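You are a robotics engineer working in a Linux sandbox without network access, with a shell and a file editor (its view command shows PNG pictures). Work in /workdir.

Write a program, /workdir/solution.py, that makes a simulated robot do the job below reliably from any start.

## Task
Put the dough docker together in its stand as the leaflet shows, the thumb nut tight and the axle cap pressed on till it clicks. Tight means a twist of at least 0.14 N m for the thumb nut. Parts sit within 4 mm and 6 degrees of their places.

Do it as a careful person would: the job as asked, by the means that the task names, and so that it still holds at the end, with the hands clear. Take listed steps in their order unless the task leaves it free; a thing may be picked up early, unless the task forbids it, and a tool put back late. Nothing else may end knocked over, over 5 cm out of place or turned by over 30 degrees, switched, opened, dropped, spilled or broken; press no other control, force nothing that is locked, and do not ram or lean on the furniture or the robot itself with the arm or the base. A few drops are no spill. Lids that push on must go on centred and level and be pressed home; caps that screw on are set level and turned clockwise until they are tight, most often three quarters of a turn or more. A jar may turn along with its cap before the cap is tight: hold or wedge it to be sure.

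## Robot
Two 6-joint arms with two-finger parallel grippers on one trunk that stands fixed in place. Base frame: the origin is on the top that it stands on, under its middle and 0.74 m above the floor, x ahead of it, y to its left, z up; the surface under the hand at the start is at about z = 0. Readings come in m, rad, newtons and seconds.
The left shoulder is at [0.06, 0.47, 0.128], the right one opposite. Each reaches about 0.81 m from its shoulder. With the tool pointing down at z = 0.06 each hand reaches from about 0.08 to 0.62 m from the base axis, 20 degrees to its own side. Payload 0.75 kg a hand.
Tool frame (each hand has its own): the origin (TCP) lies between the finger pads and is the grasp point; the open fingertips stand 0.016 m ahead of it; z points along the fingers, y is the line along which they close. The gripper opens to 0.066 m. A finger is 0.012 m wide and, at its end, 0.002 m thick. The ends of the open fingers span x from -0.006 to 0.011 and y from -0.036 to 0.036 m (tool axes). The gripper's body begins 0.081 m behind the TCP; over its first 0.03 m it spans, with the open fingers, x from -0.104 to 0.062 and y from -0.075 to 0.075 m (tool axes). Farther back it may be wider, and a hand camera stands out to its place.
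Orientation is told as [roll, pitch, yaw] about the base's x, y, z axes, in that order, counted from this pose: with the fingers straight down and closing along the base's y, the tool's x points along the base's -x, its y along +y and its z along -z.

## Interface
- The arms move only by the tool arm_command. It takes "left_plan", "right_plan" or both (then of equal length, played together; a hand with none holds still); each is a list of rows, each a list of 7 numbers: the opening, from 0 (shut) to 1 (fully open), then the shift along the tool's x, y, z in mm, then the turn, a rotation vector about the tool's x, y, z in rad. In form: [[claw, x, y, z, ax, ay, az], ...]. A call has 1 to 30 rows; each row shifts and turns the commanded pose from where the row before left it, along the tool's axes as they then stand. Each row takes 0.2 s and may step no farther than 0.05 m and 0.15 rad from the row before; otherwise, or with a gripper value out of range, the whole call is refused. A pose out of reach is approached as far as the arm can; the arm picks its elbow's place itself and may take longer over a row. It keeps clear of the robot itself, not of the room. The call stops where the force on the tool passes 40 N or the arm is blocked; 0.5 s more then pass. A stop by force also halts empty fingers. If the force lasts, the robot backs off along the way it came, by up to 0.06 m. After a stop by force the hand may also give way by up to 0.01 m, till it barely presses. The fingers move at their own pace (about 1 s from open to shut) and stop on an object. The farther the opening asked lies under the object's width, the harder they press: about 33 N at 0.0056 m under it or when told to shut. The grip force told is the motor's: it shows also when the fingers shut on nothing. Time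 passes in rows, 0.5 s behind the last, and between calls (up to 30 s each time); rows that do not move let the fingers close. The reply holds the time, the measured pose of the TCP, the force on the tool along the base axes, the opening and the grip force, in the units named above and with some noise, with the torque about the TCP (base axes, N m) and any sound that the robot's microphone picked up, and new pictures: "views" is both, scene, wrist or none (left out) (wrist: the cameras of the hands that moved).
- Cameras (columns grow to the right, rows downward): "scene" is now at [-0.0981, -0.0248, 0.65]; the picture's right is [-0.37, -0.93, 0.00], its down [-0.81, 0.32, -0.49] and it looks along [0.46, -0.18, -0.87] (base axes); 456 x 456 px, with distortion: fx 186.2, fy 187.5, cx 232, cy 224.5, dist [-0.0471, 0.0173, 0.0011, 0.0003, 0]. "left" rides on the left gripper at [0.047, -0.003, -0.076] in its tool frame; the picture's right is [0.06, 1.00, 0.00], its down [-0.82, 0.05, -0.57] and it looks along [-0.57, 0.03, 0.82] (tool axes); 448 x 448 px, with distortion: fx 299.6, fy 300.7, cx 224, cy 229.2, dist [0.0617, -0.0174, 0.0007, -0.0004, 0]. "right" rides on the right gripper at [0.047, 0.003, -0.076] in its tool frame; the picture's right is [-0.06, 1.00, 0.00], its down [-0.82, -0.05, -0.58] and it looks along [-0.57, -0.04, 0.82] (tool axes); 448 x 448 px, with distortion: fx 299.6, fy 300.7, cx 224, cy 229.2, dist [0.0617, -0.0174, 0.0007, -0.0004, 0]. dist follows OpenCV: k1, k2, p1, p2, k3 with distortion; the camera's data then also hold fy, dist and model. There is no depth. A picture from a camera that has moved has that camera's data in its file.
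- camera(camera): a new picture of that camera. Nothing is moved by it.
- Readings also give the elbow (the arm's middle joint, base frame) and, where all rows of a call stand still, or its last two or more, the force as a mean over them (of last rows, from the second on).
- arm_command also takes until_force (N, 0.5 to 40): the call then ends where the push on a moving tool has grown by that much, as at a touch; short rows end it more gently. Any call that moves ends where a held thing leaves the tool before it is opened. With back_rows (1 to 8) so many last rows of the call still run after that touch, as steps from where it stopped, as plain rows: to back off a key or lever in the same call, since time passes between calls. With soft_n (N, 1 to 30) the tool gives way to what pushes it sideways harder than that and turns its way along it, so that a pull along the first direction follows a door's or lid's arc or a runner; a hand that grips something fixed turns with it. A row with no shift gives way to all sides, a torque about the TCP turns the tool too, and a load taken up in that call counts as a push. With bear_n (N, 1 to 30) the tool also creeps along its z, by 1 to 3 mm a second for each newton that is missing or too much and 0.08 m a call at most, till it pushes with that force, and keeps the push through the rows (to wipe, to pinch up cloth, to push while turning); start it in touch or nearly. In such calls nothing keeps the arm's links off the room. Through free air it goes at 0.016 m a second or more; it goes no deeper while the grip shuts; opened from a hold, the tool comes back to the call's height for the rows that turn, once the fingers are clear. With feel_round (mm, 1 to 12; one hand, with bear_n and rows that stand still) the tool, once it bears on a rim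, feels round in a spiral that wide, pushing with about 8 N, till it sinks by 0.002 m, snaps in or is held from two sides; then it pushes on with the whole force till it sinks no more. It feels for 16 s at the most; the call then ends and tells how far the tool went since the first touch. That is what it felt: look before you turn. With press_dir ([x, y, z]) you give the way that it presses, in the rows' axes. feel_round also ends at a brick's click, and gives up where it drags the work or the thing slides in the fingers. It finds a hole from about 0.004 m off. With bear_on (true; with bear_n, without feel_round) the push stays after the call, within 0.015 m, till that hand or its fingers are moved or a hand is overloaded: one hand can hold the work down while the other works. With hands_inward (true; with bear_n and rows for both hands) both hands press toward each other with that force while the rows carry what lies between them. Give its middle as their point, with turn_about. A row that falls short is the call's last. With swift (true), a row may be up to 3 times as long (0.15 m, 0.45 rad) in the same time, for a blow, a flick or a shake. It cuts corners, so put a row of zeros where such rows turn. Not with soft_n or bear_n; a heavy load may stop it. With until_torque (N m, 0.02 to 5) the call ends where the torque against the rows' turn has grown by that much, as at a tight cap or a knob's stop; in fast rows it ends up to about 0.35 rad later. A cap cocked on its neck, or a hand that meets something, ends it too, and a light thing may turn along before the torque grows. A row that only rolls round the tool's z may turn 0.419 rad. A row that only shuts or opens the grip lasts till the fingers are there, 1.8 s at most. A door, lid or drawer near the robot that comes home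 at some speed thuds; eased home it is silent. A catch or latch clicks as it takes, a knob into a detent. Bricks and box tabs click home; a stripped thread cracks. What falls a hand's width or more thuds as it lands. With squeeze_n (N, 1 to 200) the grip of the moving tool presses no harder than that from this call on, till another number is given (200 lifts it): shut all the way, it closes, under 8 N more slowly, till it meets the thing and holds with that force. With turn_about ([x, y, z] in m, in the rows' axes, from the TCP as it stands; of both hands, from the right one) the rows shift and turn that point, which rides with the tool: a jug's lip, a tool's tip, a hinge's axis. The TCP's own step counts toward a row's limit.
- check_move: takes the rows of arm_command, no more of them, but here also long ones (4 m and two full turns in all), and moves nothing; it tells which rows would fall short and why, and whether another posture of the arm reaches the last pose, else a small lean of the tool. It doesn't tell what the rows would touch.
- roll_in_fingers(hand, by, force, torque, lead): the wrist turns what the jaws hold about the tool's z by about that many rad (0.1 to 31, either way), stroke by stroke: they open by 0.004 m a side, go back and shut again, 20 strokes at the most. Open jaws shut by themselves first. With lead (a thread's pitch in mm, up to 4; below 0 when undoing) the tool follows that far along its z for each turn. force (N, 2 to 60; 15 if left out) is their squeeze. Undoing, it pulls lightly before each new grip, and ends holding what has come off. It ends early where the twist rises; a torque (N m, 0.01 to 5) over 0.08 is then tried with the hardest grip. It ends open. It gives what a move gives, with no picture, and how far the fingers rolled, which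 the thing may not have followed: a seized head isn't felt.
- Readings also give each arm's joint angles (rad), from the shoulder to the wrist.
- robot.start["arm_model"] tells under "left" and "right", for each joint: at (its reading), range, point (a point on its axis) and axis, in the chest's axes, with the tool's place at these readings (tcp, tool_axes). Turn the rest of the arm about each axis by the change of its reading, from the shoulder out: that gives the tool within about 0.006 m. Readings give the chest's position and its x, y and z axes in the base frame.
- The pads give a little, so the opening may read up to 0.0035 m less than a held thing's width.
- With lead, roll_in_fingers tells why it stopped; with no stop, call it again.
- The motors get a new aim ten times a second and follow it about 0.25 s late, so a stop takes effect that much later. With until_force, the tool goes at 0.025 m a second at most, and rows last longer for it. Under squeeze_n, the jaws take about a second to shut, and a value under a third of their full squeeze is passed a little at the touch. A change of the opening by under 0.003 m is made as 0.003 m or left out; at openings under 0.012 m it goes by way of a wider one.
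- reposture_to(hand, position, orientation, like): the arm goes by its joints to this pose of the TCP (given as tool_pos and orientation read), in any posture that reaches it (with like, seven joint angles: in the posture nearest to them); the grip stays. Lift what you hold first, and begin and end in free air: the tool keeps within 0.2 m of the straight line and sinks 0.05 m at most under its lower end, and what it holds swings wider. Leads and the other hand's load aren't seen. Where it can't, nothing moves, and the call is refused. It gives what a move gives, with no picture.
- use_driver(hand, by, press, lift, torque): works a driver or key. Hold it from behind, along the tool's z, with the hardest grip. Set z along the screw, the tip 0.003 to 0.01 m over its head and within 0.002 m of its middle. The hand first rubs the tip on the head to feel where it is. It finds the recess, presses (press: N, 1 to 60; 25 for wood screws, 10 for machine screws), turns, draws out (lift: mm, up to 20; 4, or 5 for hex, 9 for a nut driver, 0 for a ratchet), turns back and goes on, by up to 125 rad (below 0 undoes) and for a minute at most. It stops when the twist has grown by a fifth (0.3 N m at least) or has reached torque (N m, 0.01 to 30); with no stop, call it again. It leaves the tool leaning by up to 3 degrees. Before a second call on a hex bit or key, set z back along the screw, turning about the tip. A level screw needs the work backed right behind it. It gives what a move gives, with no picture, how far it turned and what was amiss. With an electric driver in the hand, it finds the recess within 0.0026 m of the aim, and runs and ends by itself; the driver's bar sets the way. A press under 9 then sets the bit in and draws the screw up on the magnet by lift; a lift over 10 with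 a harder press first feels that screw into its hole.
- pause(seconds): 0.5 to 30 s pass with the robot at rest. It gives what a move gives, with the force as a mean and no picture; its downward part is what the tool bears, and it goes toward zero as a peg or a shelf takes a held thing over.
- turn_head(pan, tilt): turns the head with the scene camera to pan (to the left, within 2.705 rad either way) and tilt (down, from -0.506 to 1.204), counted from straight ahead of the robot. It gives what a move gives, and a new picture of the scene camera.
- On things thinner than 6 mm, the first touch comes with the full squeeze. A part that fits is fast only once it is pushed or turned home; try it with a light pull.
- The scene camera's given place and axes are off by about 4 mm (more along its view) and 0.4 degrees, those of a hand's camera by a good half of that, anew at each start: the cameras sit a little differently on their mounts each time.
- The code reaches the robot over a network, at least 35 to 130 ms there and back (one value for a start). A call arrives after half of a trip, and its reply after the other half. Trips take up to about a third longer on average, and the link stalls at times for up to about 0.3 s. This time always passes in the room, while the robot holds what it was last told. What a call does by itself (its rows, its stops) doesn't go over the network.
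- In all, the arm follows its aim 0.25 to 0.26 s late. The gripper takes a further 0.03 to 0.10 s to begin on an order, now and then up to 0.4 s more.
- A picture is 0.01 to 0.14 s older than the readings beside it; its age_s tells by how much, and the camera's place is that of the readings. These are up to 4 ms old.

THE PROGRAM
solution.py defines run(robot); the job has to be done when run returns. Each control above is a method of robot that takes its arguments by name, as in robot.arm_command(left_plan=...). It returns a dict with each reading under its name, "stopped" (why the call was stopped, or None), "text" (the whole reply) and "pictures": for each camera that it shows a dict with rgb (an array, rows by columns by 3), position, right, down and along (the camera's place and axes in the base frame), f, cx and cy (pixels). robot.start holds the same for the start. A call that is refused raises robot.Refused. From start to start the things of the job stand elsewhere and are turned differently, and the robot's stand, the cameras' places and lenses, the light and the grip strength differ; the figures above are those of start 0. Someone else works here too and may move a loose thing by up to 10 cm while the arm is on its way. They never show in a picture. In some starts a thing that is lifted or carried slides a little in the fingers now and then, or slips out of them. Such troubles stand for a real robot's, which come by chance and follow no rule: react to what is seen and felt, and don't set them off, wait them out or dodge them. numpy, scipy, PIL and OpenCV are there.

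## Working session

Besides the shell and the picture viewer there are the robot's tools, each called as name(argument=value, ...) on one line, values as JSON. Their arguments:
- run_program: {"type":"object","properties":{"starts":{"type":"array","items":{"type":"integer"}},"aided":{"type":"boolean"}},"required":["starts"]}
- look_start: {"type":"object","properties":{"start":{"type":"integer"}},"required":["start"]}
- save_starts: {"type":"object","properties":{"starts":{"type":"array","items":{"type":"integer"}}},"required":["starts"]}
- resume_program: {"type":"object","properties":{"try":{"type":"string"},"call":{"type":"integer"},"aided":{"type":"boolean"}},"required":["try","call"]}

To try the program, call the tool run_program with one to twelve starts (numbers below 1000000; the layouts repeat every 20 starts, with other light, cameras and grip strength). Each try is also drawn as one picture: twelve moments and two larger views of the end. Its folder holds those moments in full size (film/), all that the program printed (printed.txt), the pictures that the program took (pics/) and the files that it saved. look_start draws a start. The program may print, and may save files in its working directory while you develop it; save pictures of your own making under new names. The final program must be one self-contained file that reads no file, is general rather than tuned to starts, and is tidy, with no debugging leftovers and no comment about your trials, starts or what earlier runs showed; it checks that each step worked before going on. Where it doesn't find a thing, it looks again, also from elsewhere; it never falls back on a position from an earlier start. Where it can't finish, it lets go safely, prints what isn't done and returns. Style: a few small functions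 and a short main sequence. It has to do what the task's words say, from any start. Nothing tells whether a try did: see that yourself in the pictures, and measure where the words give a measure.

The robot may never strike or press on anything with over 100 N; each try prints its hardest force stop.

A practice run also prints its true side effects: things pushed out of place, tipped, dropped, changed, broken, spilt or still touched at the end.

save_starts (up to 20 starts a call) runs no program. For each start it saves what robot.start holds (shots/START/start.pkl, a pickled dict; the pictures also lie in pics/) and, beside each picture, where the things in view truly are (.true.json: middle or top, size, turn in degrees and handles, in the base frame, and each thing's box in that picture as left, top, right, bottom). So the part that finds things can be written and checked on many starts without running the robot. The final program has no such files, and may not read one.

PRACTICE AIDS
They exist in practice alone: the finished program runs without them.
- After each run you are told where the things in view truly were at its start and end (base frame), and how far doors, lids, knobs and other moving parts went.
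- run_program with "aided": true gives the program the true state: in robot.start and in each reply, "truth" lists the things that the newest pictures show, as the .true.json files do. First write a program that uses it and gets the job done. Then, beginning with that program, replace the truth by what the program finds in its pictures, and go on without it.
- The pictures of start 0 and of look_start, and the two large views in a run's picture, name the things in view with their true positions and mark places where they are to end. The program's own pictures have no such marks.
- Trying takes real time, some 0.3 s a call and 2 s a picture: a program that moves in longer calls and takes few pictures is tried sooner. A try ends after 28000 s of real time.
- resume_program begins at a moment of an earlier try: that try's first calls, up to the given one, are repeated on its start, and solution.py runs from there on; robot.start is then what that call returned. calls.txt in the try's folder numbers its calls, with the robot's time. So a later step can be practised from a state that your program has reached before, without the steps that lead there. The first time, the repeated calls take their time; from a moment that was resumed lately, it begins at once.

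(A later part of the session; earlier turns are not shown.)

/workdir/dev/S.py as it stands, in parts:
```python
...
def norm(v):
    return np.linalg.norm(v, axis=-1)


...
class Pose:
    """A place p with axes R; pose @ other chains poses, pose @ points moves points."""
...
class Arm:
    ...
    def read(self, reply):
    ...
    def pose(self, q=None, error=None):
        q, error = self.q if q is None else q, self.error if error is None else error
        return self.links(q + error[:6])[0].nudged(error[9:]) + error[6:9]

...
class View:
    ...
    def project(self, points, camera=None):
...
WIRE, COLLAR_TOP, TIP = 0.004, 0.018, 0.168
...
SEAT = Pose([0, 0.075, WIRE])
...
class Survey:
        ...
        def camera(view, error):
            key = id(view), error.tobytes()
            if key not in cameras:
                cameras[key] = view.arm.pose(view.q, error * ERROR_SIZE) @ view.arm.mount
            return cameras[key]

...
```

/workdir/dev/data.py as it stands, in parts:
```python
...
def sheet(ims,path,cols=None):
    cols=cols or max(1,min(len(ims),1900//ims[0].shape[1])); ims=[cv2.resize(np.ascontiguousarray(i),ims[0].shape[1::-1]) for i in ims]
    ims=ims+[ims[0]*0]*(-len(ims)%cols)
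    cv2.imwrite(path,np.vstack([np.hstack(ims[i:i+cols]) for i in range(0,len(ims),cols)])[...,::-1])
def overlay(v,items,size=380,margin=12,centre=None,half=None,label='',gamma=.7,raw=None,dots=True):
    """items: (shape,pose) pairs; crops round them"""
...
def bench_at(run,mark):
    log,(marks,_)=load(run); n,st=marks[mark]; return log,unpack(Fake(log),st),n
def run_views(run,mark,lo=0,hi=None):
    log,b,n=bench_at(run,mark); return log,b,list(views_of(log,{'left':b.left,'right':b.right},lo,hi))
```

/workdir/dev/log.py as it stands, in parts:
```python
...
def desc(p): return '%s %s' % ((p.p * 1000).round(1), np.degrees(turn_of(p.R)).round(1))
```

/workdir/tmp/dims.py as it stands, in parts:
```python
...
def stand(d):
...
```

```bash
cd /workdir; cat > tmp/a.py <<'E'
import sys; sys.path.insert(0,'dev')
from data import *
log,b,n=bench_at('025_start46','ring3')
a=b.left
print(desc(b.frame), desc(b.stand))
for i in range(218,241):
    nm,k,r=log[i]; a.read(r)
    print(i,'%.1f'%r['time'],desc(a.pose()),r['left_ft_force'],r['left_ft_torque'],r['left_finger_gap'],r['left_grip_force'],len(k.get('left_plan',[])),list(r.get('pictures',{})))
    for t in r.get('truth',[]):
        if t['name'] in('docker frame',) or (t['name']=='pin wheel' and t['centre'][2]>.035): print('      ',t['name'],t['centre'],t.get('size'),t.get('turn_deg'), t.get('foot_top_z'))
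print(log[236][2]['text'])
print(np.array(log[236][1]['left_plan']).round(3))
E
python3 tmp/a.py
```

```text
[172.9  -5.9  28.7] [ 0.3 -0.4 -0.3] [172.6 -80.9  23.8] [ 0.   0.  -0.3]
218 435.0 [238.5 215.8  44.9] [ 111.8 -112.    27.3] [1.1, -1.0, 4.8] [0.09, 0.2, -0.13] 0.0654 0.1 5 []
       docker frame [0.169, -0.093, 0.11] [0.194, 0.024, 0.172] None [0.024, 0.196]
       pin wheel [0.17, -0.004, 0.062] [0.057, 0.055, 0.012] None [0.056, 0.068]
219 436.4 [238.8 215.6  43.3] [ 111.8 -112.    27.3] [1.6, -0.3, 5.4] [0.11, 0.25, -0.15] 0.0654 0.0 4 []
       docker frame [0.169, -0.093, 0.11] [0.194, 0.024, 0.172] None [0.024, 0.196]
       pin wheel [0.17, -0.004, 0.062] [0.057, 0.055, 0.012] None [0.056, 0.068]
220 438.7 [238.5 216.3  31.5] [ 111.7 -112.1   27.1] [1.3, -1.5, 5.5] [0.07, 0.23, -0.19] 0.0654 0.0 9 []
       docker frame [0.169, -0.093, 0.11] [0.194, 0.024, 0.172] None [0.024, 0.196]
       pin wheel [0.17, -0.004, 0.062] [0.057, 0.055, 0.012] None [0.056, 0.068]
221 440.4 [238.7 216.6  31.2] [ 111.7 -112.2   27.3] [-0.1, -0.2, 5.5] [0.03, 0.0, -0.02] 0.0526 33.2 2 []
       docker frame [0.169, -0.093, 0.11] [0.194, 0.024, 0.172] None [0.024, 0.196]
       pin wheel [0.17, -0.004, 0.062] [0.057, 0.055, 0.012] None [0.056, 0.068]
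222 442.2 [238.1 217.3  42.6] [ 111.6 -112.4   27.1] [-0.5, 0.1, -7.9] [-0.07, -0.21, 0.13] 0.0526 32.1 6 []
       docker frame [0.169, -0.093, 0.11] [0.194, 0.024, 0.172] None [0.024, 0.196]
       pin wheel [0.17, -0.004, 0.062] [0.057, 0.055, 0.012] None [0.056, 0.068]
       pin wheel [0.235, 0.212, 0.038] [0.057, 0.055, 0.012] None [0.031, 0.044]
223 443.8 [237.7 218.5  82.4] [ 112.  -112.    26.8] [0.2, -0.5, -8.1] [-0.16, -0.21, 0.09] 0.0526 32.5 5 []
       docker frame [0.169, -0.093, 0.11] [0.194, 0.024, 0.172] None [0.024, 0.196]
       pin wheel [0.17, -0.004, 0.062] [0.057, 0.055, 0.012] None [0.056, 0.068]
       pin wheel [0.235, 0.214, 0.077] [0.057, 0.055, 0.012] None [0.071, 0.084]
224 444.6 [237.8 218.3  82.7] [ 112.  -112.    26.9] [0.8, -1.1, -7.6] [-0.13, -0.18, 0.13] 0.0526 32.5 1 ['left']
       docker frame [0.169, -0.093, 0.11] [0.194, 0.024, 0.172] None [0.024, 0.196]
       pin wheel [0.17, -0.004, 0.062] [0.057, 0.055, 0.012] None [0.056, 0.068]
       pin wheel [0.235, 0.213, 0.078] [0.057, 0.055, 0.012] None [0.071, 0.084]
225 447.7 [187.1  36.4 238.1] [  91.4 -127.4   22.5] [-3.1, 11.4, -6.1] [-0.25, -0.05, 0.08] 0.0514 27.9 12 []
       docker frame [0.169, -0.093, 0.11] [0.194, 0.024, 0.172] None [0.024, 0.196]
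       pin wheel [0.17, -0.004, 0.062] [0.057, 0.055, 0.012] None [0.056, 0.068]
       pin wheel [0.183, 0.031, 0.234] [0.057, 0.055, 0.012] None [0.226, 0.241]
226 449.1 [186.1  35.9 220.5] [  91.3 -127.4   22.6] [1.3, -1.6, 5.2] [0.32, 0.08, -0.06] 0.0514 28.0 4 []
       docker frame [0.169, -0.093, 0.11] [0.194, 0.024, 0.172] None [0.024, 0.196]
       pin wheel [0.17, -0.004, 0.062] [0.057, 0.055, 0.012] None [0.056, 0.068]
       pin wheel [0.182, 0.03, 0.216] [0.057, 0.055, 0.012] None [0.209, 0.223]
227 449.8 [186.   36.  220.1] [  91.4 -127.4   22.6] [0.3, -0.8, 4.4] [0.26, 0.04, -0.06] 0.0514 27.6 1 ['left']
       docker frame [0.169, -0.093, 0.11] [0.194, 0.024, 0.172] None [0.024, 0.196]
       pin wheel [0.17, -0.004, 0.062] [0.057, 0.055, 0.012] None [0.056, 0.068]
       pin wheel [0.182, 0.03, 0.216] [0.057, 0.055, 0.012] None [0.208, 0.223]
228 452.0 [159.8 -42.7 218.1] [  91.6 -127.    21.9] [-3.9, 13.4, -6.5] [-0.26, -0.02, 0.08] 0.0514 27.6 8 []
       docker frame [0.169, -0.093, 0.11] [0.194, 0.024, 0.172] None [0.024, 0.196]
       pin wheel [0.17, -0.004, 0.062] [0.057, 0.055, 0.012] None [0.056, 0.068]
       pin wheel [0.156, -0.048, 0.214] [0.057, 0.055, 0.012] None [0.206, 0.221]
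229 452.8 [159.7 -42.8 218.2] [  91.5 -127.1   21.9] [-3.1, 12.9, -6.5] [-0.26, 0.0, 0.06] 0.0514 28.1 1 ['left']
       docker frame [0.169, -0.093, 0.11] [0.194, 0.024, 0.172] None [0.024, 0.196]
       pin wheel [0.17, -0.004, 0.062] [0.057, 0.055, 0.012] None [0.056, 0.068]
       pin wheel [0.156, -0.048, 0.214] [0.057, 0.055, 0.012] None [0.207, 0.221]
230 455.0 [167.9   2.5 228.3] [  91.6 -126.9   23.4] [4.2, -13.6, 4.4] [0.33, 0.01, -0.08] 0.0514 27.9 6 []
       docker frame [0.169, -0.093, 0.11] [0.194, 0.024, 0.172] None [0.024, 0.196]
       pin wheel [0.17, -0.004, 0.062] [0.057, 0.055, 0.012] None [0.056, 0.068]
       pin wheel [0.164, -0.003, 0.224] [0.057, 0.055, 0.012] None [0.216, 0.231]
231 456.5 [172.2   2.2 220.2] [  91.6 -127.3   23.9] [0.5, -3.1, 4.8] [0.32, 0.02, -0.07] 0.0514 28.3 5 []
       docker frame [0.169, -0.093, 0.11] [0.194, 0.024, 0.172] None [0.024, 0.196]
       pin wheel [0.17, -0.004, 0.062] [0.057, 0.055, 0.012] None [0.056, 0.068]
       pin wheel [0.168, -0.003, 0.216] [0.057, 0.055, 0.012] None [0.208, 0.224]
232 458.1 [172.2   2.4 213.7] [  91.2 -126.9   22.8] [0.8, -3.5, 5.2] [0.29, 0.06, -0.05] 0.0514 28.1 5 []
       docker frame [0.169, -0.093, 0.11] [0.194, 0.024, 0.172] None [0.024, 0.196]
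       pin wheel [0.17, -0.004, 0.062] [0.057, 0.055, 0.012] None [0.056, 0.068]
       pin wheel [0.168, -0.003, 0.209] [0.057, 0.055, 0.012] None [0.202, 0.217]
233 459.5 [172.2   1.7 212.2] [  91.2 -126.8   22.9] [0.7, -1.7, 5.3] [0.29, 0.06, -0.11] 0.0514 27.8 4 []
       docker frame [0.169, -0.093, 0.11] [0.194, 0.024, 0.172] None [0.024, 0.196]
       pin wheel [0.17, -0.004, 0.062] [0.057, 0.055, 0.012] None [0.056, 0.068]
       pin wheel [0.169, -0.004, 0.208] [0.057, 0.055, 0.012] None [0.2, 0.215]
234 460.9 [172.7   1.3 209.9] [  91.3 -126.8   23.1] [0.0, -2.0, 5.0] [0.3, 0.02, -0.04] 0.0514 28.1 4 []
       docker frame [0.169, -0.093, 0.11] [0.194, 0.024, 0.172] None [0.024, 0.196]
       pin wheel [0.17, -0.004, 0.062] [0.057, 0.055, 0.012] None [0.056, 0.068]
       pin wheel [0.169, -0.004, 0.205] [0.057, 0.055, 0.012] None [0.198, 0.213]
235 462.6 [173.8   1.8 197.4] [  91.2 -126.8   23.5] [0.9, -0.7, 3.4] [0.28, 0.02, -0.08] 0.0514 28.0 6 []
       docker frame [0.169, -0.093, 0.11] [0.194, 0.024, 0.172] None [0.024, 0.196]
       pin wheel [0.17, -0.004, 0.062] [0.057, 0.055, 0.012] None [0.056, 0.068]
       pin wheel [0.17, -0.004, 0.193] [0.057, 0.055, 0.012] None [0.185, 0.201]
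236 466.1 [174.8   0.1 140.4] [  91.  -126.8   23.7] [-2.5, 3.9, -2.7] [-0.27, -0.07, 0.11] 0.0394 33.4 12 []
       docker frame [0.171, -0.093, 0.11] [0.194, 0.024, 0.172] None [0.024, 0.196]
       pin wheel [0.17, -0.004, 0.062] [0.057, 0.055, 0.012] None [0.056, 0.068]
       pin wheel [0.171, -0.004, 0.149] [0.057, 0.055, 0.012] None [0.141, 0.156]
237 467.7 [174.8   0.6 140.3] [  91.  -127.    23.5] [-1.0, 4.1, -2.9] [-0.23, -0.02, 0.07] 0.0512 0.1 2 []
       docker frame [0.172, -0.093, 0.11] [0.194, 0.024, 0.172] None [0.023, 0.196]
       pin wheel [0.172, -0.004, 0.062] [0.057, 0.055, 0.012] None [0.055, 0.069]
       pin wheel [0.176, -0.004, 0.148] [0.057, 0.055, 0.012] None [0.14, 0.155]
238 470.5 [173.6   1.7 233.9] [  91.  -127.    22.8] [-0.5, 0.5, -6.7] [-0.28, -0.04, 0.04] 0.0512 0.2 11 []
       docker frame [0.178, -0.084, 0.081] [0.194, 0.024, 0.172] None [0.008, 0.155]
       pin wheel [0.228, -0.01, 0.037] [0.057, 0.055, 0.012] None [0.0, 0.075]
       pin wheel [0.184, 0.002, 0.057] [0.057, 0.055, 0.012] None [0.024, 0.09]
239 471.5 [173.5   1.6 234.6] [  91. -127.   23.] [0.0, -0.5, -5.8] [-0.24, -0.02, 0.04] 0.0512 0.0 0 []
       docker frame [0.178, -0.084, 0.081] [0.194, 0.024, 0.172] None [0.008, 0.155]
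       pin wheel [0.228, -0.01, 0.037] [0.057, 0.055, 0.012] None [0.0, 0.075]
       pin wheel [0.184, 0.002, 0.057] [0.057, 0.055, 0.012] None [0.024, 0.09]
240 476.3 [262.1 399.5 249.7] [ 32.1 176.6  -3.4] [8.1, -3.8, 4.1] [-0.16, -0.25, -0.01] 0.0512 0.2 21 []
       docker frame [0.178, -0.084, 0.081] [0.194, 0.024, 0.172] None [0.008, 0.155]
       pin wheel [0.228, -0.01, 0.037] [0.057, 0.055, 0.012] None [0.0, 0.075]
       pin wheel [0.184, 0.002, 0.057] [0.057, 0.055, 0.012] None [0.024, 0.09]
time: 466.1
left_tool_pos: [0.1721, -0.0, 0.1351]
left_orientation: [-0.011, 0.468, 1.265]
left_ft_force: [-2.5, 3.9, -2.7]
left_ft_torque: [-0.27, -0.07, 0.11]
left_finger_gap: 0.0394
left_grip_force: 33.4
left_joint angles: [1.227, 0.216, 0.0, 1.676, 0.347, 0.89, 2.323]
left_elbow: [0.101, 0.354, 0.4081]
right_tool_pos: [0.2586, -0.4016, 0.2507]
right_orientation: [0.0, -0.002, 0.33]
right_ft_force: [2.7, -0.3, 2.5]
right_ft_torque: [-0.04, 0.19, -0.02]
right_finger_gap: 0.0501
right_grip_force: 0.1
right_joint angles: [0.332, -0.49, 0.0, 1.962, 0.0, 1.67, 0.002]
right_elbow: [-0.0239, -0.4991, 0.4209]
left joints allow a turn about the tool's z of: [5.236, -0.698]
chest position: [0.0001, -0.0, 0.128]
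chest axes: [[1.0, 0.0, 0.0], [0.0, 1.0, 0.0], [0.0, 0.0, 1.0]]
head pan, tilt: [-0.099, 1.101]
stopped in row 12 (left hand): the held thing left the tool; the commanded pose is now the measured one
[[ 0.     0.     0.     0.     0.     0.     0.   ]
 [ 0.    -2.547  0.049  5.054 -0.     0.     0.   ]
 [ 0.    -2.546  0.049  5.054 -0.     0.     0.   ]
 [ 0.    -2.546  0.05   5.054 -0.     0.     0.   ]
 [ 0.    -2.545  0.05   5.053 -0.     0.     0.   ]
 [ 0.    -2.544  0.05   5.053 -0.     0.     0.   ]
 [ 0.    -2.544  0.05   5.053 -0.     0.     0.   ]
 [ 0.    -2.543  0.051  5.053 -0.     0.     0.   ]
 [ 0.    -2.542  0.051  5.053 -0.     0.     0.   ]
 [ 0.    -2.542  0.051  5.052 -0.     0.     0.   ]
 [ 0.    -2.541  0.051  5.052 -0.     0.     0.   ]
 [ 0.     0.     0.     0.     0.     0.     0.   ]]
```

```bash
cd /workdir; sed -n 158,172p runs/025_start49/printed.txt | cut -c1-170; echo; sed -n 168,175p runs/025_start50/printed.txt | cut -c1-170; echo; sed -n 174,292p runs/025_start43/printed.txt | cut -c1-150
```

```text
  on axle nut [-0.  0.  1.] share 0.65 colour 1.00 under 0.66
mark ring12 713 t=1445
 pick cap right lean 3.05 seen 0.61 colour 1.00 [-0.2 -0.3  0.1]
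  off [-0.   0.7 -0.6]
Trouble: there is no room to set the cap down
Trouble in freeing the right hand: there is no room to set the cap down
  tip [ 2.3 -0.6  0.9] 0.83
  on axle cap [0.3 0.1 3.8] share 0.12 colour 0.00 under 1.00
 locate cap [ 482. -187.   29.] [ 467.5 -193.2   16.3] [154.7   2.4 -80.3] share 0.38 colour 0.00 2
 locate cap [490. -79.  29.] [475.9 -78.5  31.7] [-61.3  56.8  78.1] share 0.28 colour 0.32 3
 locate cap [550. -51.  29.] [527.7 -55.9  10.3] [ 52.5 121.8 -26.7] share 0.33 colour 1.00 3
 locate cap [492. -99.  29.] [473.3 -90.3  34.6] [  48.4    8.9 -171.5] share 0.26 colour 0.40 3
 locate cap [492.   5.  29.] [484.9  16.5  36.1] [  1.  123.5  -1.7] share 0.21 colour 1.00 3
Trouble: a cap is not to be seen
Trouble in freeing the right hand: there is no room to set the cap down

  on axle nut [-0.3 -0.3  1.1] share 0.64 colour 1.00 under 0.87
mark ring12 714 t=1378
 pick cap right lean 2.89 seen 0.54 colour 0.94 [0.1 0.5 0.1]
  off [ 0.6 -0.  -0.4]
Trouble: there is no room to set the cap down
Trouble in freeing the right hand: there is no room to set the cap down
  tip [-1.8  0.   0.1] 0.76
  on axle cap [-0.2 -0.5 -1.4] share 0.16 colour 0.00 under 1.00

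mark ring12 791 t=1550
 pick cap right lean 1.36 seen 0.93 colour 1.00 [ 0.5 -0.2  0.2]
  off [-0.3 -0.5 -1.3]
 put down cap [ 353.6 -200.    21.6] [ 101.5   42.6 -103.3]
 locate cap [ 358. -194.   29.] [ 353.1 -198.    22.4] [  99.2   36.5 -105.6] share 0.88 colour 1.00 3
 pick cap right lean 1.50 seen 0.75 colour 1.00 [ 0.2 -0.2  0.4]
  off [-0.7 -0.2 -1. ]
 put down cap [ 353.3 -199.7   21.6] [ 103.1   41.9 -105.4]
 locate cap [ 358. -192.   29.] [ 351.8 -196.3   22.2] [ 100.6   32.8 -107.6] share 0.88 colour 1.00 3
 pick cap right lean 1.49 seen 0.78 colour 1.00 [0.1 0.2 0.2]
  off [0.  1.  0.3]
 put down cap [ 353.1 -199.4   21.6] [ 105.8   41.5 -107.4]
 locate cap [ 358. -192.   29.] [ 350.5 -195.9   22.7] [ 104.1   27.2 -109.9] share 0.93 colour 1.00 3
 pick cap right lean 1.50 seen 0.70 colour 1.00 [ 0.3  0.1 -0.1]
  off [-1.9  0.4 -1.1]
 put down cap [ 352.6 -198.7   21.6] [ 109.6   36.1 -110.3]
 locate cap [ 358. -194.   29.] [ 350.9 -196.4   22.6] [ 107.    24.  -110.7] share 0.88 colour 1.00 3
 pick cap right lean 1.52 seen 0.78 colour 1.00 [0.2 0.1 0.1]
  off [-0.4  1.5 -0.1]
 put down cap [ 352.3 -198.3   21.6] [ 110.8   29.9 -111.4]
Trouble: the cap cannot be turned upright
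  tip [-0.  -0.2  0.7] 0.85
  on axle cap [0.7 0.1 0.1] share 0.11 colour 0.00 under 1.00
 locate cap [ 356. -202.   29.] [ 351.3 -195.9   22.3] [-125.8    0.6  128.4] share 0.97 colour 1.00 3
 pick cap right lean 1.55 seen 0.97 colour 1.00 [-0.1  0.3  0. ]
  off [-0.   0.4 -0.2]
 put down cap [ 351.3 -193.2   21.6] [-124.2    5.   122.2]
 locate cap [ 356. -202.   29.] [ 352.1 -194.2   22.3] [-123.    10.6  125.1] share 0.97 colour 1.00 3
 pick cap right lean 1.56 seen 1.00 colour 1.00 [-0.2  0.1 -0.2]
  off [ 0.3 -0.2  0.7]
 put down cap [ 351.5 -192.1   21.5] [-120.9   14.7  119.1]
 locate cap [ 354. -198.   29.] [ 351.6 -190.7   22.3] [-116.4   19.8  125. ] share 0.96 colour 1.00 3
 pick cap right lean 1.51 seen 0.93 colour 1.00 [-0.2 -0.1 -0.2]
  off [-0.7 -0.4  0.2]
 put down cap [ 351.8 -191.1   21.5] [-115.7   21.1  115.6]
 locate cap [ 356. -198.   29.] [ 353.  -188.7   22.1] [-112.6   23.6  116.3] share 0.96 colour 1.00 3
 pick cap right lean 1.54 seen 0.93 colour 1.00 [-0.2  0.3 -0.2]
  off [-0.7 -0.3 -1.2]
 put down cap [ 352.3 -189.9   21.7] [-110.    26.4  109.8]
 locate cap [ 352. -200.   29.] [ 351.  -189.3   22.6] [-106.7   32.5  108.8] share 0.98 colour 1.00 3
 pick cap right lean 1.55 seen 0.95 colour 1.00 [-0.   0.1 -0. ]
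  off [-0.1  1.1  0.9]
 put down cap [ 353.2 -188.7   21.6] [-104.2   34.5  102.4]
Trouble: the cap cannot be turned upright
  tip [0.1 0.1 1. ] 0.91
  on axle cap [ 0.1  0.2 -0.4] share 0.12 colour 0.00 under 1.00
 locate cap [ 358. -194.   29.] [ 353.6 -187.4   22.3] [-92.1  52.2  91.1] share 0.96 colour 1.00 3
 pick cap right lean 1.58 seen 0.75 colour 1.00 [0.  0.  0.1]
  off [ 0.4 -0.  -0.1]
 put down cap [ 356.1 -186.4   21.6] [-88.8  50.5  83.8]
 locate cap [ 360. -194.   29.] [ 356.  -186.7   22. ] [-88.1  50.9  93.2] share 0.98 colour 1.00 3
 pick cap right lean 1.52 seen 0.97 colour 1.00 [-0.3 -0.   0.1]
  off [1.1 1.4 0.1]
 put down cap [ 351.3 -193.2   21.6] [ 109.7  -38.  -113.1]
 locate cap [ 360. -192.   29.] [ 351.2 -192.3   22.6] [-127.     1.1  126.5] share 0.97 colour 1.00 3
 pick cap right lean 1.58 seen 0.97 colour 1.00 [-0.1  0.1  0.1]
  off [0.  0.3 1.1]
 put down cap [ 351.3 -193.1   21.5] [-123.9    6.9  123.4]
 locate cap [ 360. -192.   29.] [ 351.3 -192.2   22.6] [-124.     7.7  126. ] share 0.97 colour 1.00 3
 pick cap right lean 1.56 seen 0.97 colour 1.00 [-0.1  0.  -0. ]
  off [0.2 0.7 1. ]
 put down cap [ 351.4 -192.4   21.8] [-120.6   13.4  123. ]
 locate cap [ 360. -196.   29.] [ 351.2 -193.6   21.7] [-118.8   14.7  120.3] share 0.99 colour 1.00 3
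 pick cap right lean 1.56 seen 0.95 colour 1.00 [-0.2  0.1  0. ]
  off [ 0.7 -0.1 -0.4]
 put down cap [ 351.8 -191.2   21.6] [-116.4   18.6  114.3]
Trouble: the cap cannot be turned upright
  tip [0.2 0.1 0.8] 0.84
  on axle cap [-0.2  0.4 -0.7] share 0.15 colour 0.00 under 1.00
 locate cap [ 356. -193.   29.] [ 350.7 -191.6   22.1] [-117.2   13.8  112.7] share 0.95 colour 1.00 3
 pick cap right lean 1.59 seen 0.93 colour 1.00 [-0.  -0.5  0.1]
  off [-0.1  0.2 -0.6]
 put down cap [ 351.4 -192.2   21.6] [-119.9   10.5  118.6]
 locate cap [ 358. -196.   29.] [ 351.5 -192.    22.4] [-110.3   31.7  108.3] share 0.87 colour 1.00 3
 pick cap right lean 1.59 seen 0.82 colour 1.00 [-0.3 -0.2  0.1]
  off [ 0.4  0.3 -0.2]
 put down cap [ 352.1 -190.4   21.6] [-114.5   38.4  119.6]
 locate cap [ 358. -194.   29.] [ 351.8 -191.    21.9] [-112.3   36.2  109.1] share 0.90 colour 1.00 3
 pick cap right lean 1.62 seen 0.72 colour 1.00 [ 0.  -0.1 -0. ]
  off [ 0.1 -0.5 -1.5]
 put down cap [ 351.2 -194.8   21.6] [ 105.6  -31.4 -102.9]
 locate cap [ 360. -190.   29.] [ 352.2 -191.7   22.4] [ 127.1    0.6 -126.6] share 0.99 colour 1.00 3
 pick cap right lean 1.57 seen 1.00 colour 1.00 [-0.2 -0.2 -0. ]
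  off [-0.4 -0.   0.1]
 put down cap [ 351.3 -195.1   21.5] [ 124.2    7.6 -123.8]
 locate cap [ 358. -190.   29.] [ 351.9 -191.4   22.2] [ 125.2    5.  -126.5] share 0.97 colour 1.00 3
 pick cap right lean 1.56 seen 0.93 colour 1.00 [-0.1 -0.  -0. ]
  off [ 0.9 -0.3  0.3]
 put down cap [ 351.4 -195.7   21.7] [ 121.3   12.6 -122.9]
Trouble: the cap cannot be turned upright
  tip [ 0.  -0.4  2.1] 0.75
  on axle cap [-0.4 -0.1 -0.6] share 0.10 colour 0.00 under 1.00
 locate cap [ 360. -197.   29.] [ 349.7 -195.4   22. ] [ 123.1    9.2 -122.5] share 0.94 colour 1.00 3
 pick cap right lean 1.58 seen 0.90 colour 1.00 [-0.2 -0.2 -0.1]
  off [-0.1  0.2  1. ]
 put down cap [ 351.5 -196.3   21.5] [ 119.6   15.4 -119.3]
 locate cap [ 360. -194.   29.] [ 350.2 -193.6   22.8] [ 121.2    8.2 -119.5] share 0.97 colour 1.00 3
 pick cap right lean 1.58 seen 0.90 colour 1.00 [-0.3 -0.3 -0.3]
  off [0.7 0.9 1.3]
 put down cap [ 351.6 -196.6   21.6] [ 117.6   14.6 -116. ]
 locate cap [ 360. -194.   29.] [ 350.7 -194.2   22.7] [ 117.2   19.1 -124.8] share 0.93 colour 1.00 3
 pick cap right lean 1.52 seen 0.97 colour 1.00 [-0.3  0.2 -0.3]
  off [-0.3 -0.4 -0.5]
Trouble: the fingers have missed the cap
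  tip [0. 0. 1.] 0.66
  on axle cap [ 0.3  0.2 -1.5] share 0.14 colour 0.00 under 1.00
 locate cap [ 356. -192.   29.] [ 349.1 -192.1   21.7] [ 125.    10.  -119.8] share 0.82 colour 1.00 3
 pick cap right lean 1.61 seen 0.93 colour 1.00 [-0.3 -0.3  0.1]
  off [0.1 1.2 0.5]
 put down cap [402.  -96.6  21.6] [ 119.4   18.6 -120.4]
 locate cap [408. -96.  29.] [402.  -98.   22.2] [ 113.9   19.  -118.6] share 0.96 colour 1.00 3
 pick cap right lean 0.80 seen 0.78 colour 1.00 [-0.3 -0.1 -0.6]
  off [-0.7 -0.4  0.2]
  load [-0.6 -0.  -0. ] [ 0.   0.1 -0. ] share 0.54 0.54
  tip [ 0.1 -0.4  2.1] 0.92
  load [0.4 0.4 0.9] [-1.6  2.7  0. ] share 0.57 0.89
  before [-0.5  1.   1.2] inside 8.1
  [1576] heard: snap
   press [-0.  0. -5.] [0.6, 7.8, 9.6] [ 5. -9. -6. 32. -7.  6.]
```

```bash
cd /workdir; sed -n 56,72p runs/025_start49/printed.txt | cut -c1-170; echo; sed -n 119,128p runs/025_start49/printed.txt | cut -c1-170; echo; sed -n 40,60p runs/025_start43/printed.txt | cut -c1-150
```

```text
  before [-0.3 -0.6  1.3] inside 7.7
  tip [-0.4  1.2  0. ] 0.75
  on axle spacer [-0.1  0.3  0.8] share 0.61 colour 1.00 under 0.82
mark ring5 268 t=531
 pick wheel left lean 0.48 seen 0.80 colour 1.00 [ 0.1 -0.   0.1]
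  off [ 0.1 -0.2  0.6]
  [281] stopped: stopped in row 6 (left hand): the held thing left the tool; the commanded pose is now the measured o
Trouble: stopped in row 6 (left hand): the held thing left the tool
  tip [-0.3  0.9 -0.2] 0.73
  on axle wheel [ 1.  -0.2 -0.9] share 0.44 colour 0.92 under 0.99
 locate wheel [150. 115.  24.] [148.6 120.9  31.9] [  0.    0.  -16.5] share 0.78 colour 1.00 3
 pick wheel left lean 0.48 seen 0.78 colour 1.00 [-0.   0.3  0. ]
  off [-0.9 -0.2  1.3]
  load [-0.1  0.  -0.1] [ 0.1 -0.1  0. ] share 0.54 0.56
  tip [1.  0.3 0.7] 0.8
  load [ 0.   0.  -0.2] [-0.1 -0.  -0. ] share 0.62 0.62
  before [-0.   0.3  1.5] inside 8.0

  on axle disc [0.4 0.1 0.3] share 0.70 colour 0.97 under 0.08
mark ring11 502 t=958
 pick nut right lean 0.01 seen 0.07 colour 0.00 [-0.1  0.2  0. ]
Trouble: the nut is not where it was
  tip [-3.1  1.4 -1.2] 0.93
  on axle nut [-0.2 -0.6 -0.3] share 0.25 colour 0.18 under 1.00
 locate nut [ 316. -304.   26.] [ 316.2 -304.3   26.6] [0. 0. 0.] share 0.63 colour 1.00 3
 pick nut right lean 0.01 seen 0.71 colour 0.93 [ 0.2  0.5 -0.2]
  off [ 0.2  0.2 -0.1]
  load [ 0.3 -0.5 -0. ] [ 0.3  0.2 -0. ] share 0.99 0.99

  on axle spacer [-0.4 -0.1  1.9] share 0.55 colour 1.00 under 0.83
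mark ring3 207 t=434
 pick wheel left lean 0.48 seen 0.75 colour 1.00 [-0.1  0.1  0.2]
  off [-0.2  0.8 -1.4]
  load [-0.1 -0.4  0.1] [-0.1 -0.1  0. ] share 0.46 0.53
  tip [-2.9 -0.9  0.8] 0.39
  tip [-3.3 -1.4  1. ] 0.34
stand [ 224.6 -132.8   23.3] [ 0.   0.  -0.4] [ 224.4 -132.4   23.6] [ 0.   0.  -0.5] share 0.59 3
  tip [ 5.8 -5.4  3.1] 0.41
Trouble: the axle is not to be seen
 put down wheel [360.3 -94.   30.9] [-0.9  0.3 18. ]
  tip [-2.1 -0.8  0.9] 0.73
  on axle wheel [-0.8 -0.2 -1.1] share 0.45 colour 0.87 under 1.00
 locate wheel [360. -98.  24.] [359.9 -96.8  24.1] [  0.    0.  -17.3] share 0.75 colour 1.00 3
 pick wheel left lean 0.48 seen 0.71 colour 1.00 [ 0.1 -0.1 -0.2]
  off [-0.2  0.3  0.2]
  load [0.1 0.1 0.1] [-0.   0.2  0. ] share 0.49 0.59
  tip [-3.  -1.8 -0.6] 0.71
  load [ 0.1 -0.2 -0.2] [-0.   0.1 -0. ] share 0.46 0.56
  before [ 0.   0.5 -0.4] inside 7.8
  tip [-3.  -1.9 -0.1] 0.82
```

```bash
cd /workdir; for s in 56 50 40 43 49 52 54; do echo "== $s"; awk '/mark ring11/,/mark ring12/' runs/025_start$s/printed.txt | grep -E "stroke|step|stopped|on axle" | tail -n +11 | sed -E 's/ +step q6 ([-0-9.]+) T ([-0-9.]+) .*/\2/; s/ +\[[0-9]+\] stopped.*/STOP/; s/ +stroke ([-0-9.]+) .*height ([0-9.]+) ([0-9.]+)/ |\1 h\2 g\3| /' | tr '\n' ' '; echo; done
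```

```text
== 56
 |-0.24..2.86 h1.7 g0.0282|   |-0.23..2.86 h1.1 g0.028|   |-0.23..2.85 h0.5 g0.028|  STOP  |-0.24..0.08 h0.4 g0.0284|  0.091 0.110 0.119 0.079 0.071 0.059 -0.008 0.060 0.162 0.162 0.171 0.197 0.169 0.203 0.224 0.223 0.247 0.231 0.256 0.264 0.275 0.291 0.280 0.293 0.281 0.276 0.288 0.357   on axle nut [-0.4 -0.   1.8] share 0.65 colour 1.00 under 0.88 
== 50
 |-0.22..2.87 h2.2 g0.0288|   |-0.22..2.86 h1.6 g0.0279|   |-0.22..2.87 h1.0 g0.0276|  STOP  |-0.22..0.04 h0.9 g0.0279|  0.076 0.167 0.173 0.220 0.159 0.201 0.222 0.195 0.214 0.157 0.169 0.148 0.107 0.027 -0.023 0.148 0.168 0.234 0.204 0.234 0.259 0.244 0.294 0.273 0.289 0.286 0.276 0.303   on axle nut [-0.3 -0.3  1.1] share 0.64 colour 1.00 under 0.87 
== 40
 |-0.40..2.69 h0.0 g0.0289|   |-0.41..2.68 h0.0 g0.0287|   |-0.40..2.69 h0.0 g0.0284|   |-0.40..2.69 h0.0 g0.0278|  STOP  |-0.39..0.01 h0.0 g0.0276|  0.180 0.208 0.239 0.255 0.308   on axle nut [-0.1  0.5  0.3] share 0.61 colour 0.99 under 0.79 
== 43
 |-0.38..2.70 h1.6 g0.0288|   |-0.37..2.72 h1.0 g0.0277|   |-0.38..2.71 h0.4 g0.0277|  STOP  |-0.37..-0.04 h0.3 g0.0277|  0.100 0.157 0.183 0.197 0.197 0.227 0.226 0.236 0.223 0.260 0.287 0.290 0.283 0.290 0.290 0.293 0.263 0.307   on axle nut [ 0.  -0.4  1.1] share 0.59 colour 1.00 under 0.85 
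== 49
 |-0.27..2.82 h2.1 g0.0283|   |-0.27..2.82 h1.5 g0.0286|   |-0.26..2.83 h0.9 g0.0288|   |-0.26..2.83 h0.3 g0.0288|  STOP  |-0.27..0.02 h0.2 g0.0288|  0.154 0.154 0.237 0.217 0.240 0.254 0.270 0.243 0.307   on axle nut [-0.  0.  1.] share 0.65 colour 1.00 under 0.66 
== 52
 |-0.37..2.73 h0.0 g0.0283|   |-0.36..2.73 h0.0 g0.0283|   |-0.37..2.72 h0.0 g0.0287|  STOP  |-0.37..-0.09 h0.0 g0.0287|  0.132 0.151 0.170 0.194 0.193 0.199 0.210 0.203 0.210 0.244 0.244 0.257 0.297 0.287 0.252   on axle nut [ 0.3 -0.3  0.5] share 0.59 colour 1.00 under 0.57 
== 54
 |-0.36..2.72 h0.0 g0.0286|   |-0.35..2.73 h0.0 g0.0288|   |-0.36..2.73 h0.0 g0.029|  STOP  |-0.35..-0.09 h0.0 g0.029|  0.160 0.183 0.193 0.216 0.223 0.233 0.256 0.273 0.243 0.293 0.286 0.270 0.303   on axle nut [-0.1  0.6  0.8] share 0.74 colour 1.00 under 0.64 
```

```bash
cd /workdir; cat > tmp/a.py <<'E'
import sys; sys.path.insert(0,'dev')
from data import *
log,b,V=run_views('025_start43','ring3',207,262)
ims=[]
for v in V:
    if v.arm.name!='left': continue
    tip=b.stand@SEAT@(TIP*Z)+[-.003,-.001,0]
    if norm(v.camera.p-tip)<.2:
        ims.append(overlay(v,[(tip_shape,Pose(tip))],size=300,half=40,centre=v.project(tip[None])[0],label=v.i,dots=False))
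sheet(ims,'tmp/a.png',6)
E
python3 tmp/a.py
```

```text
(no output)
```

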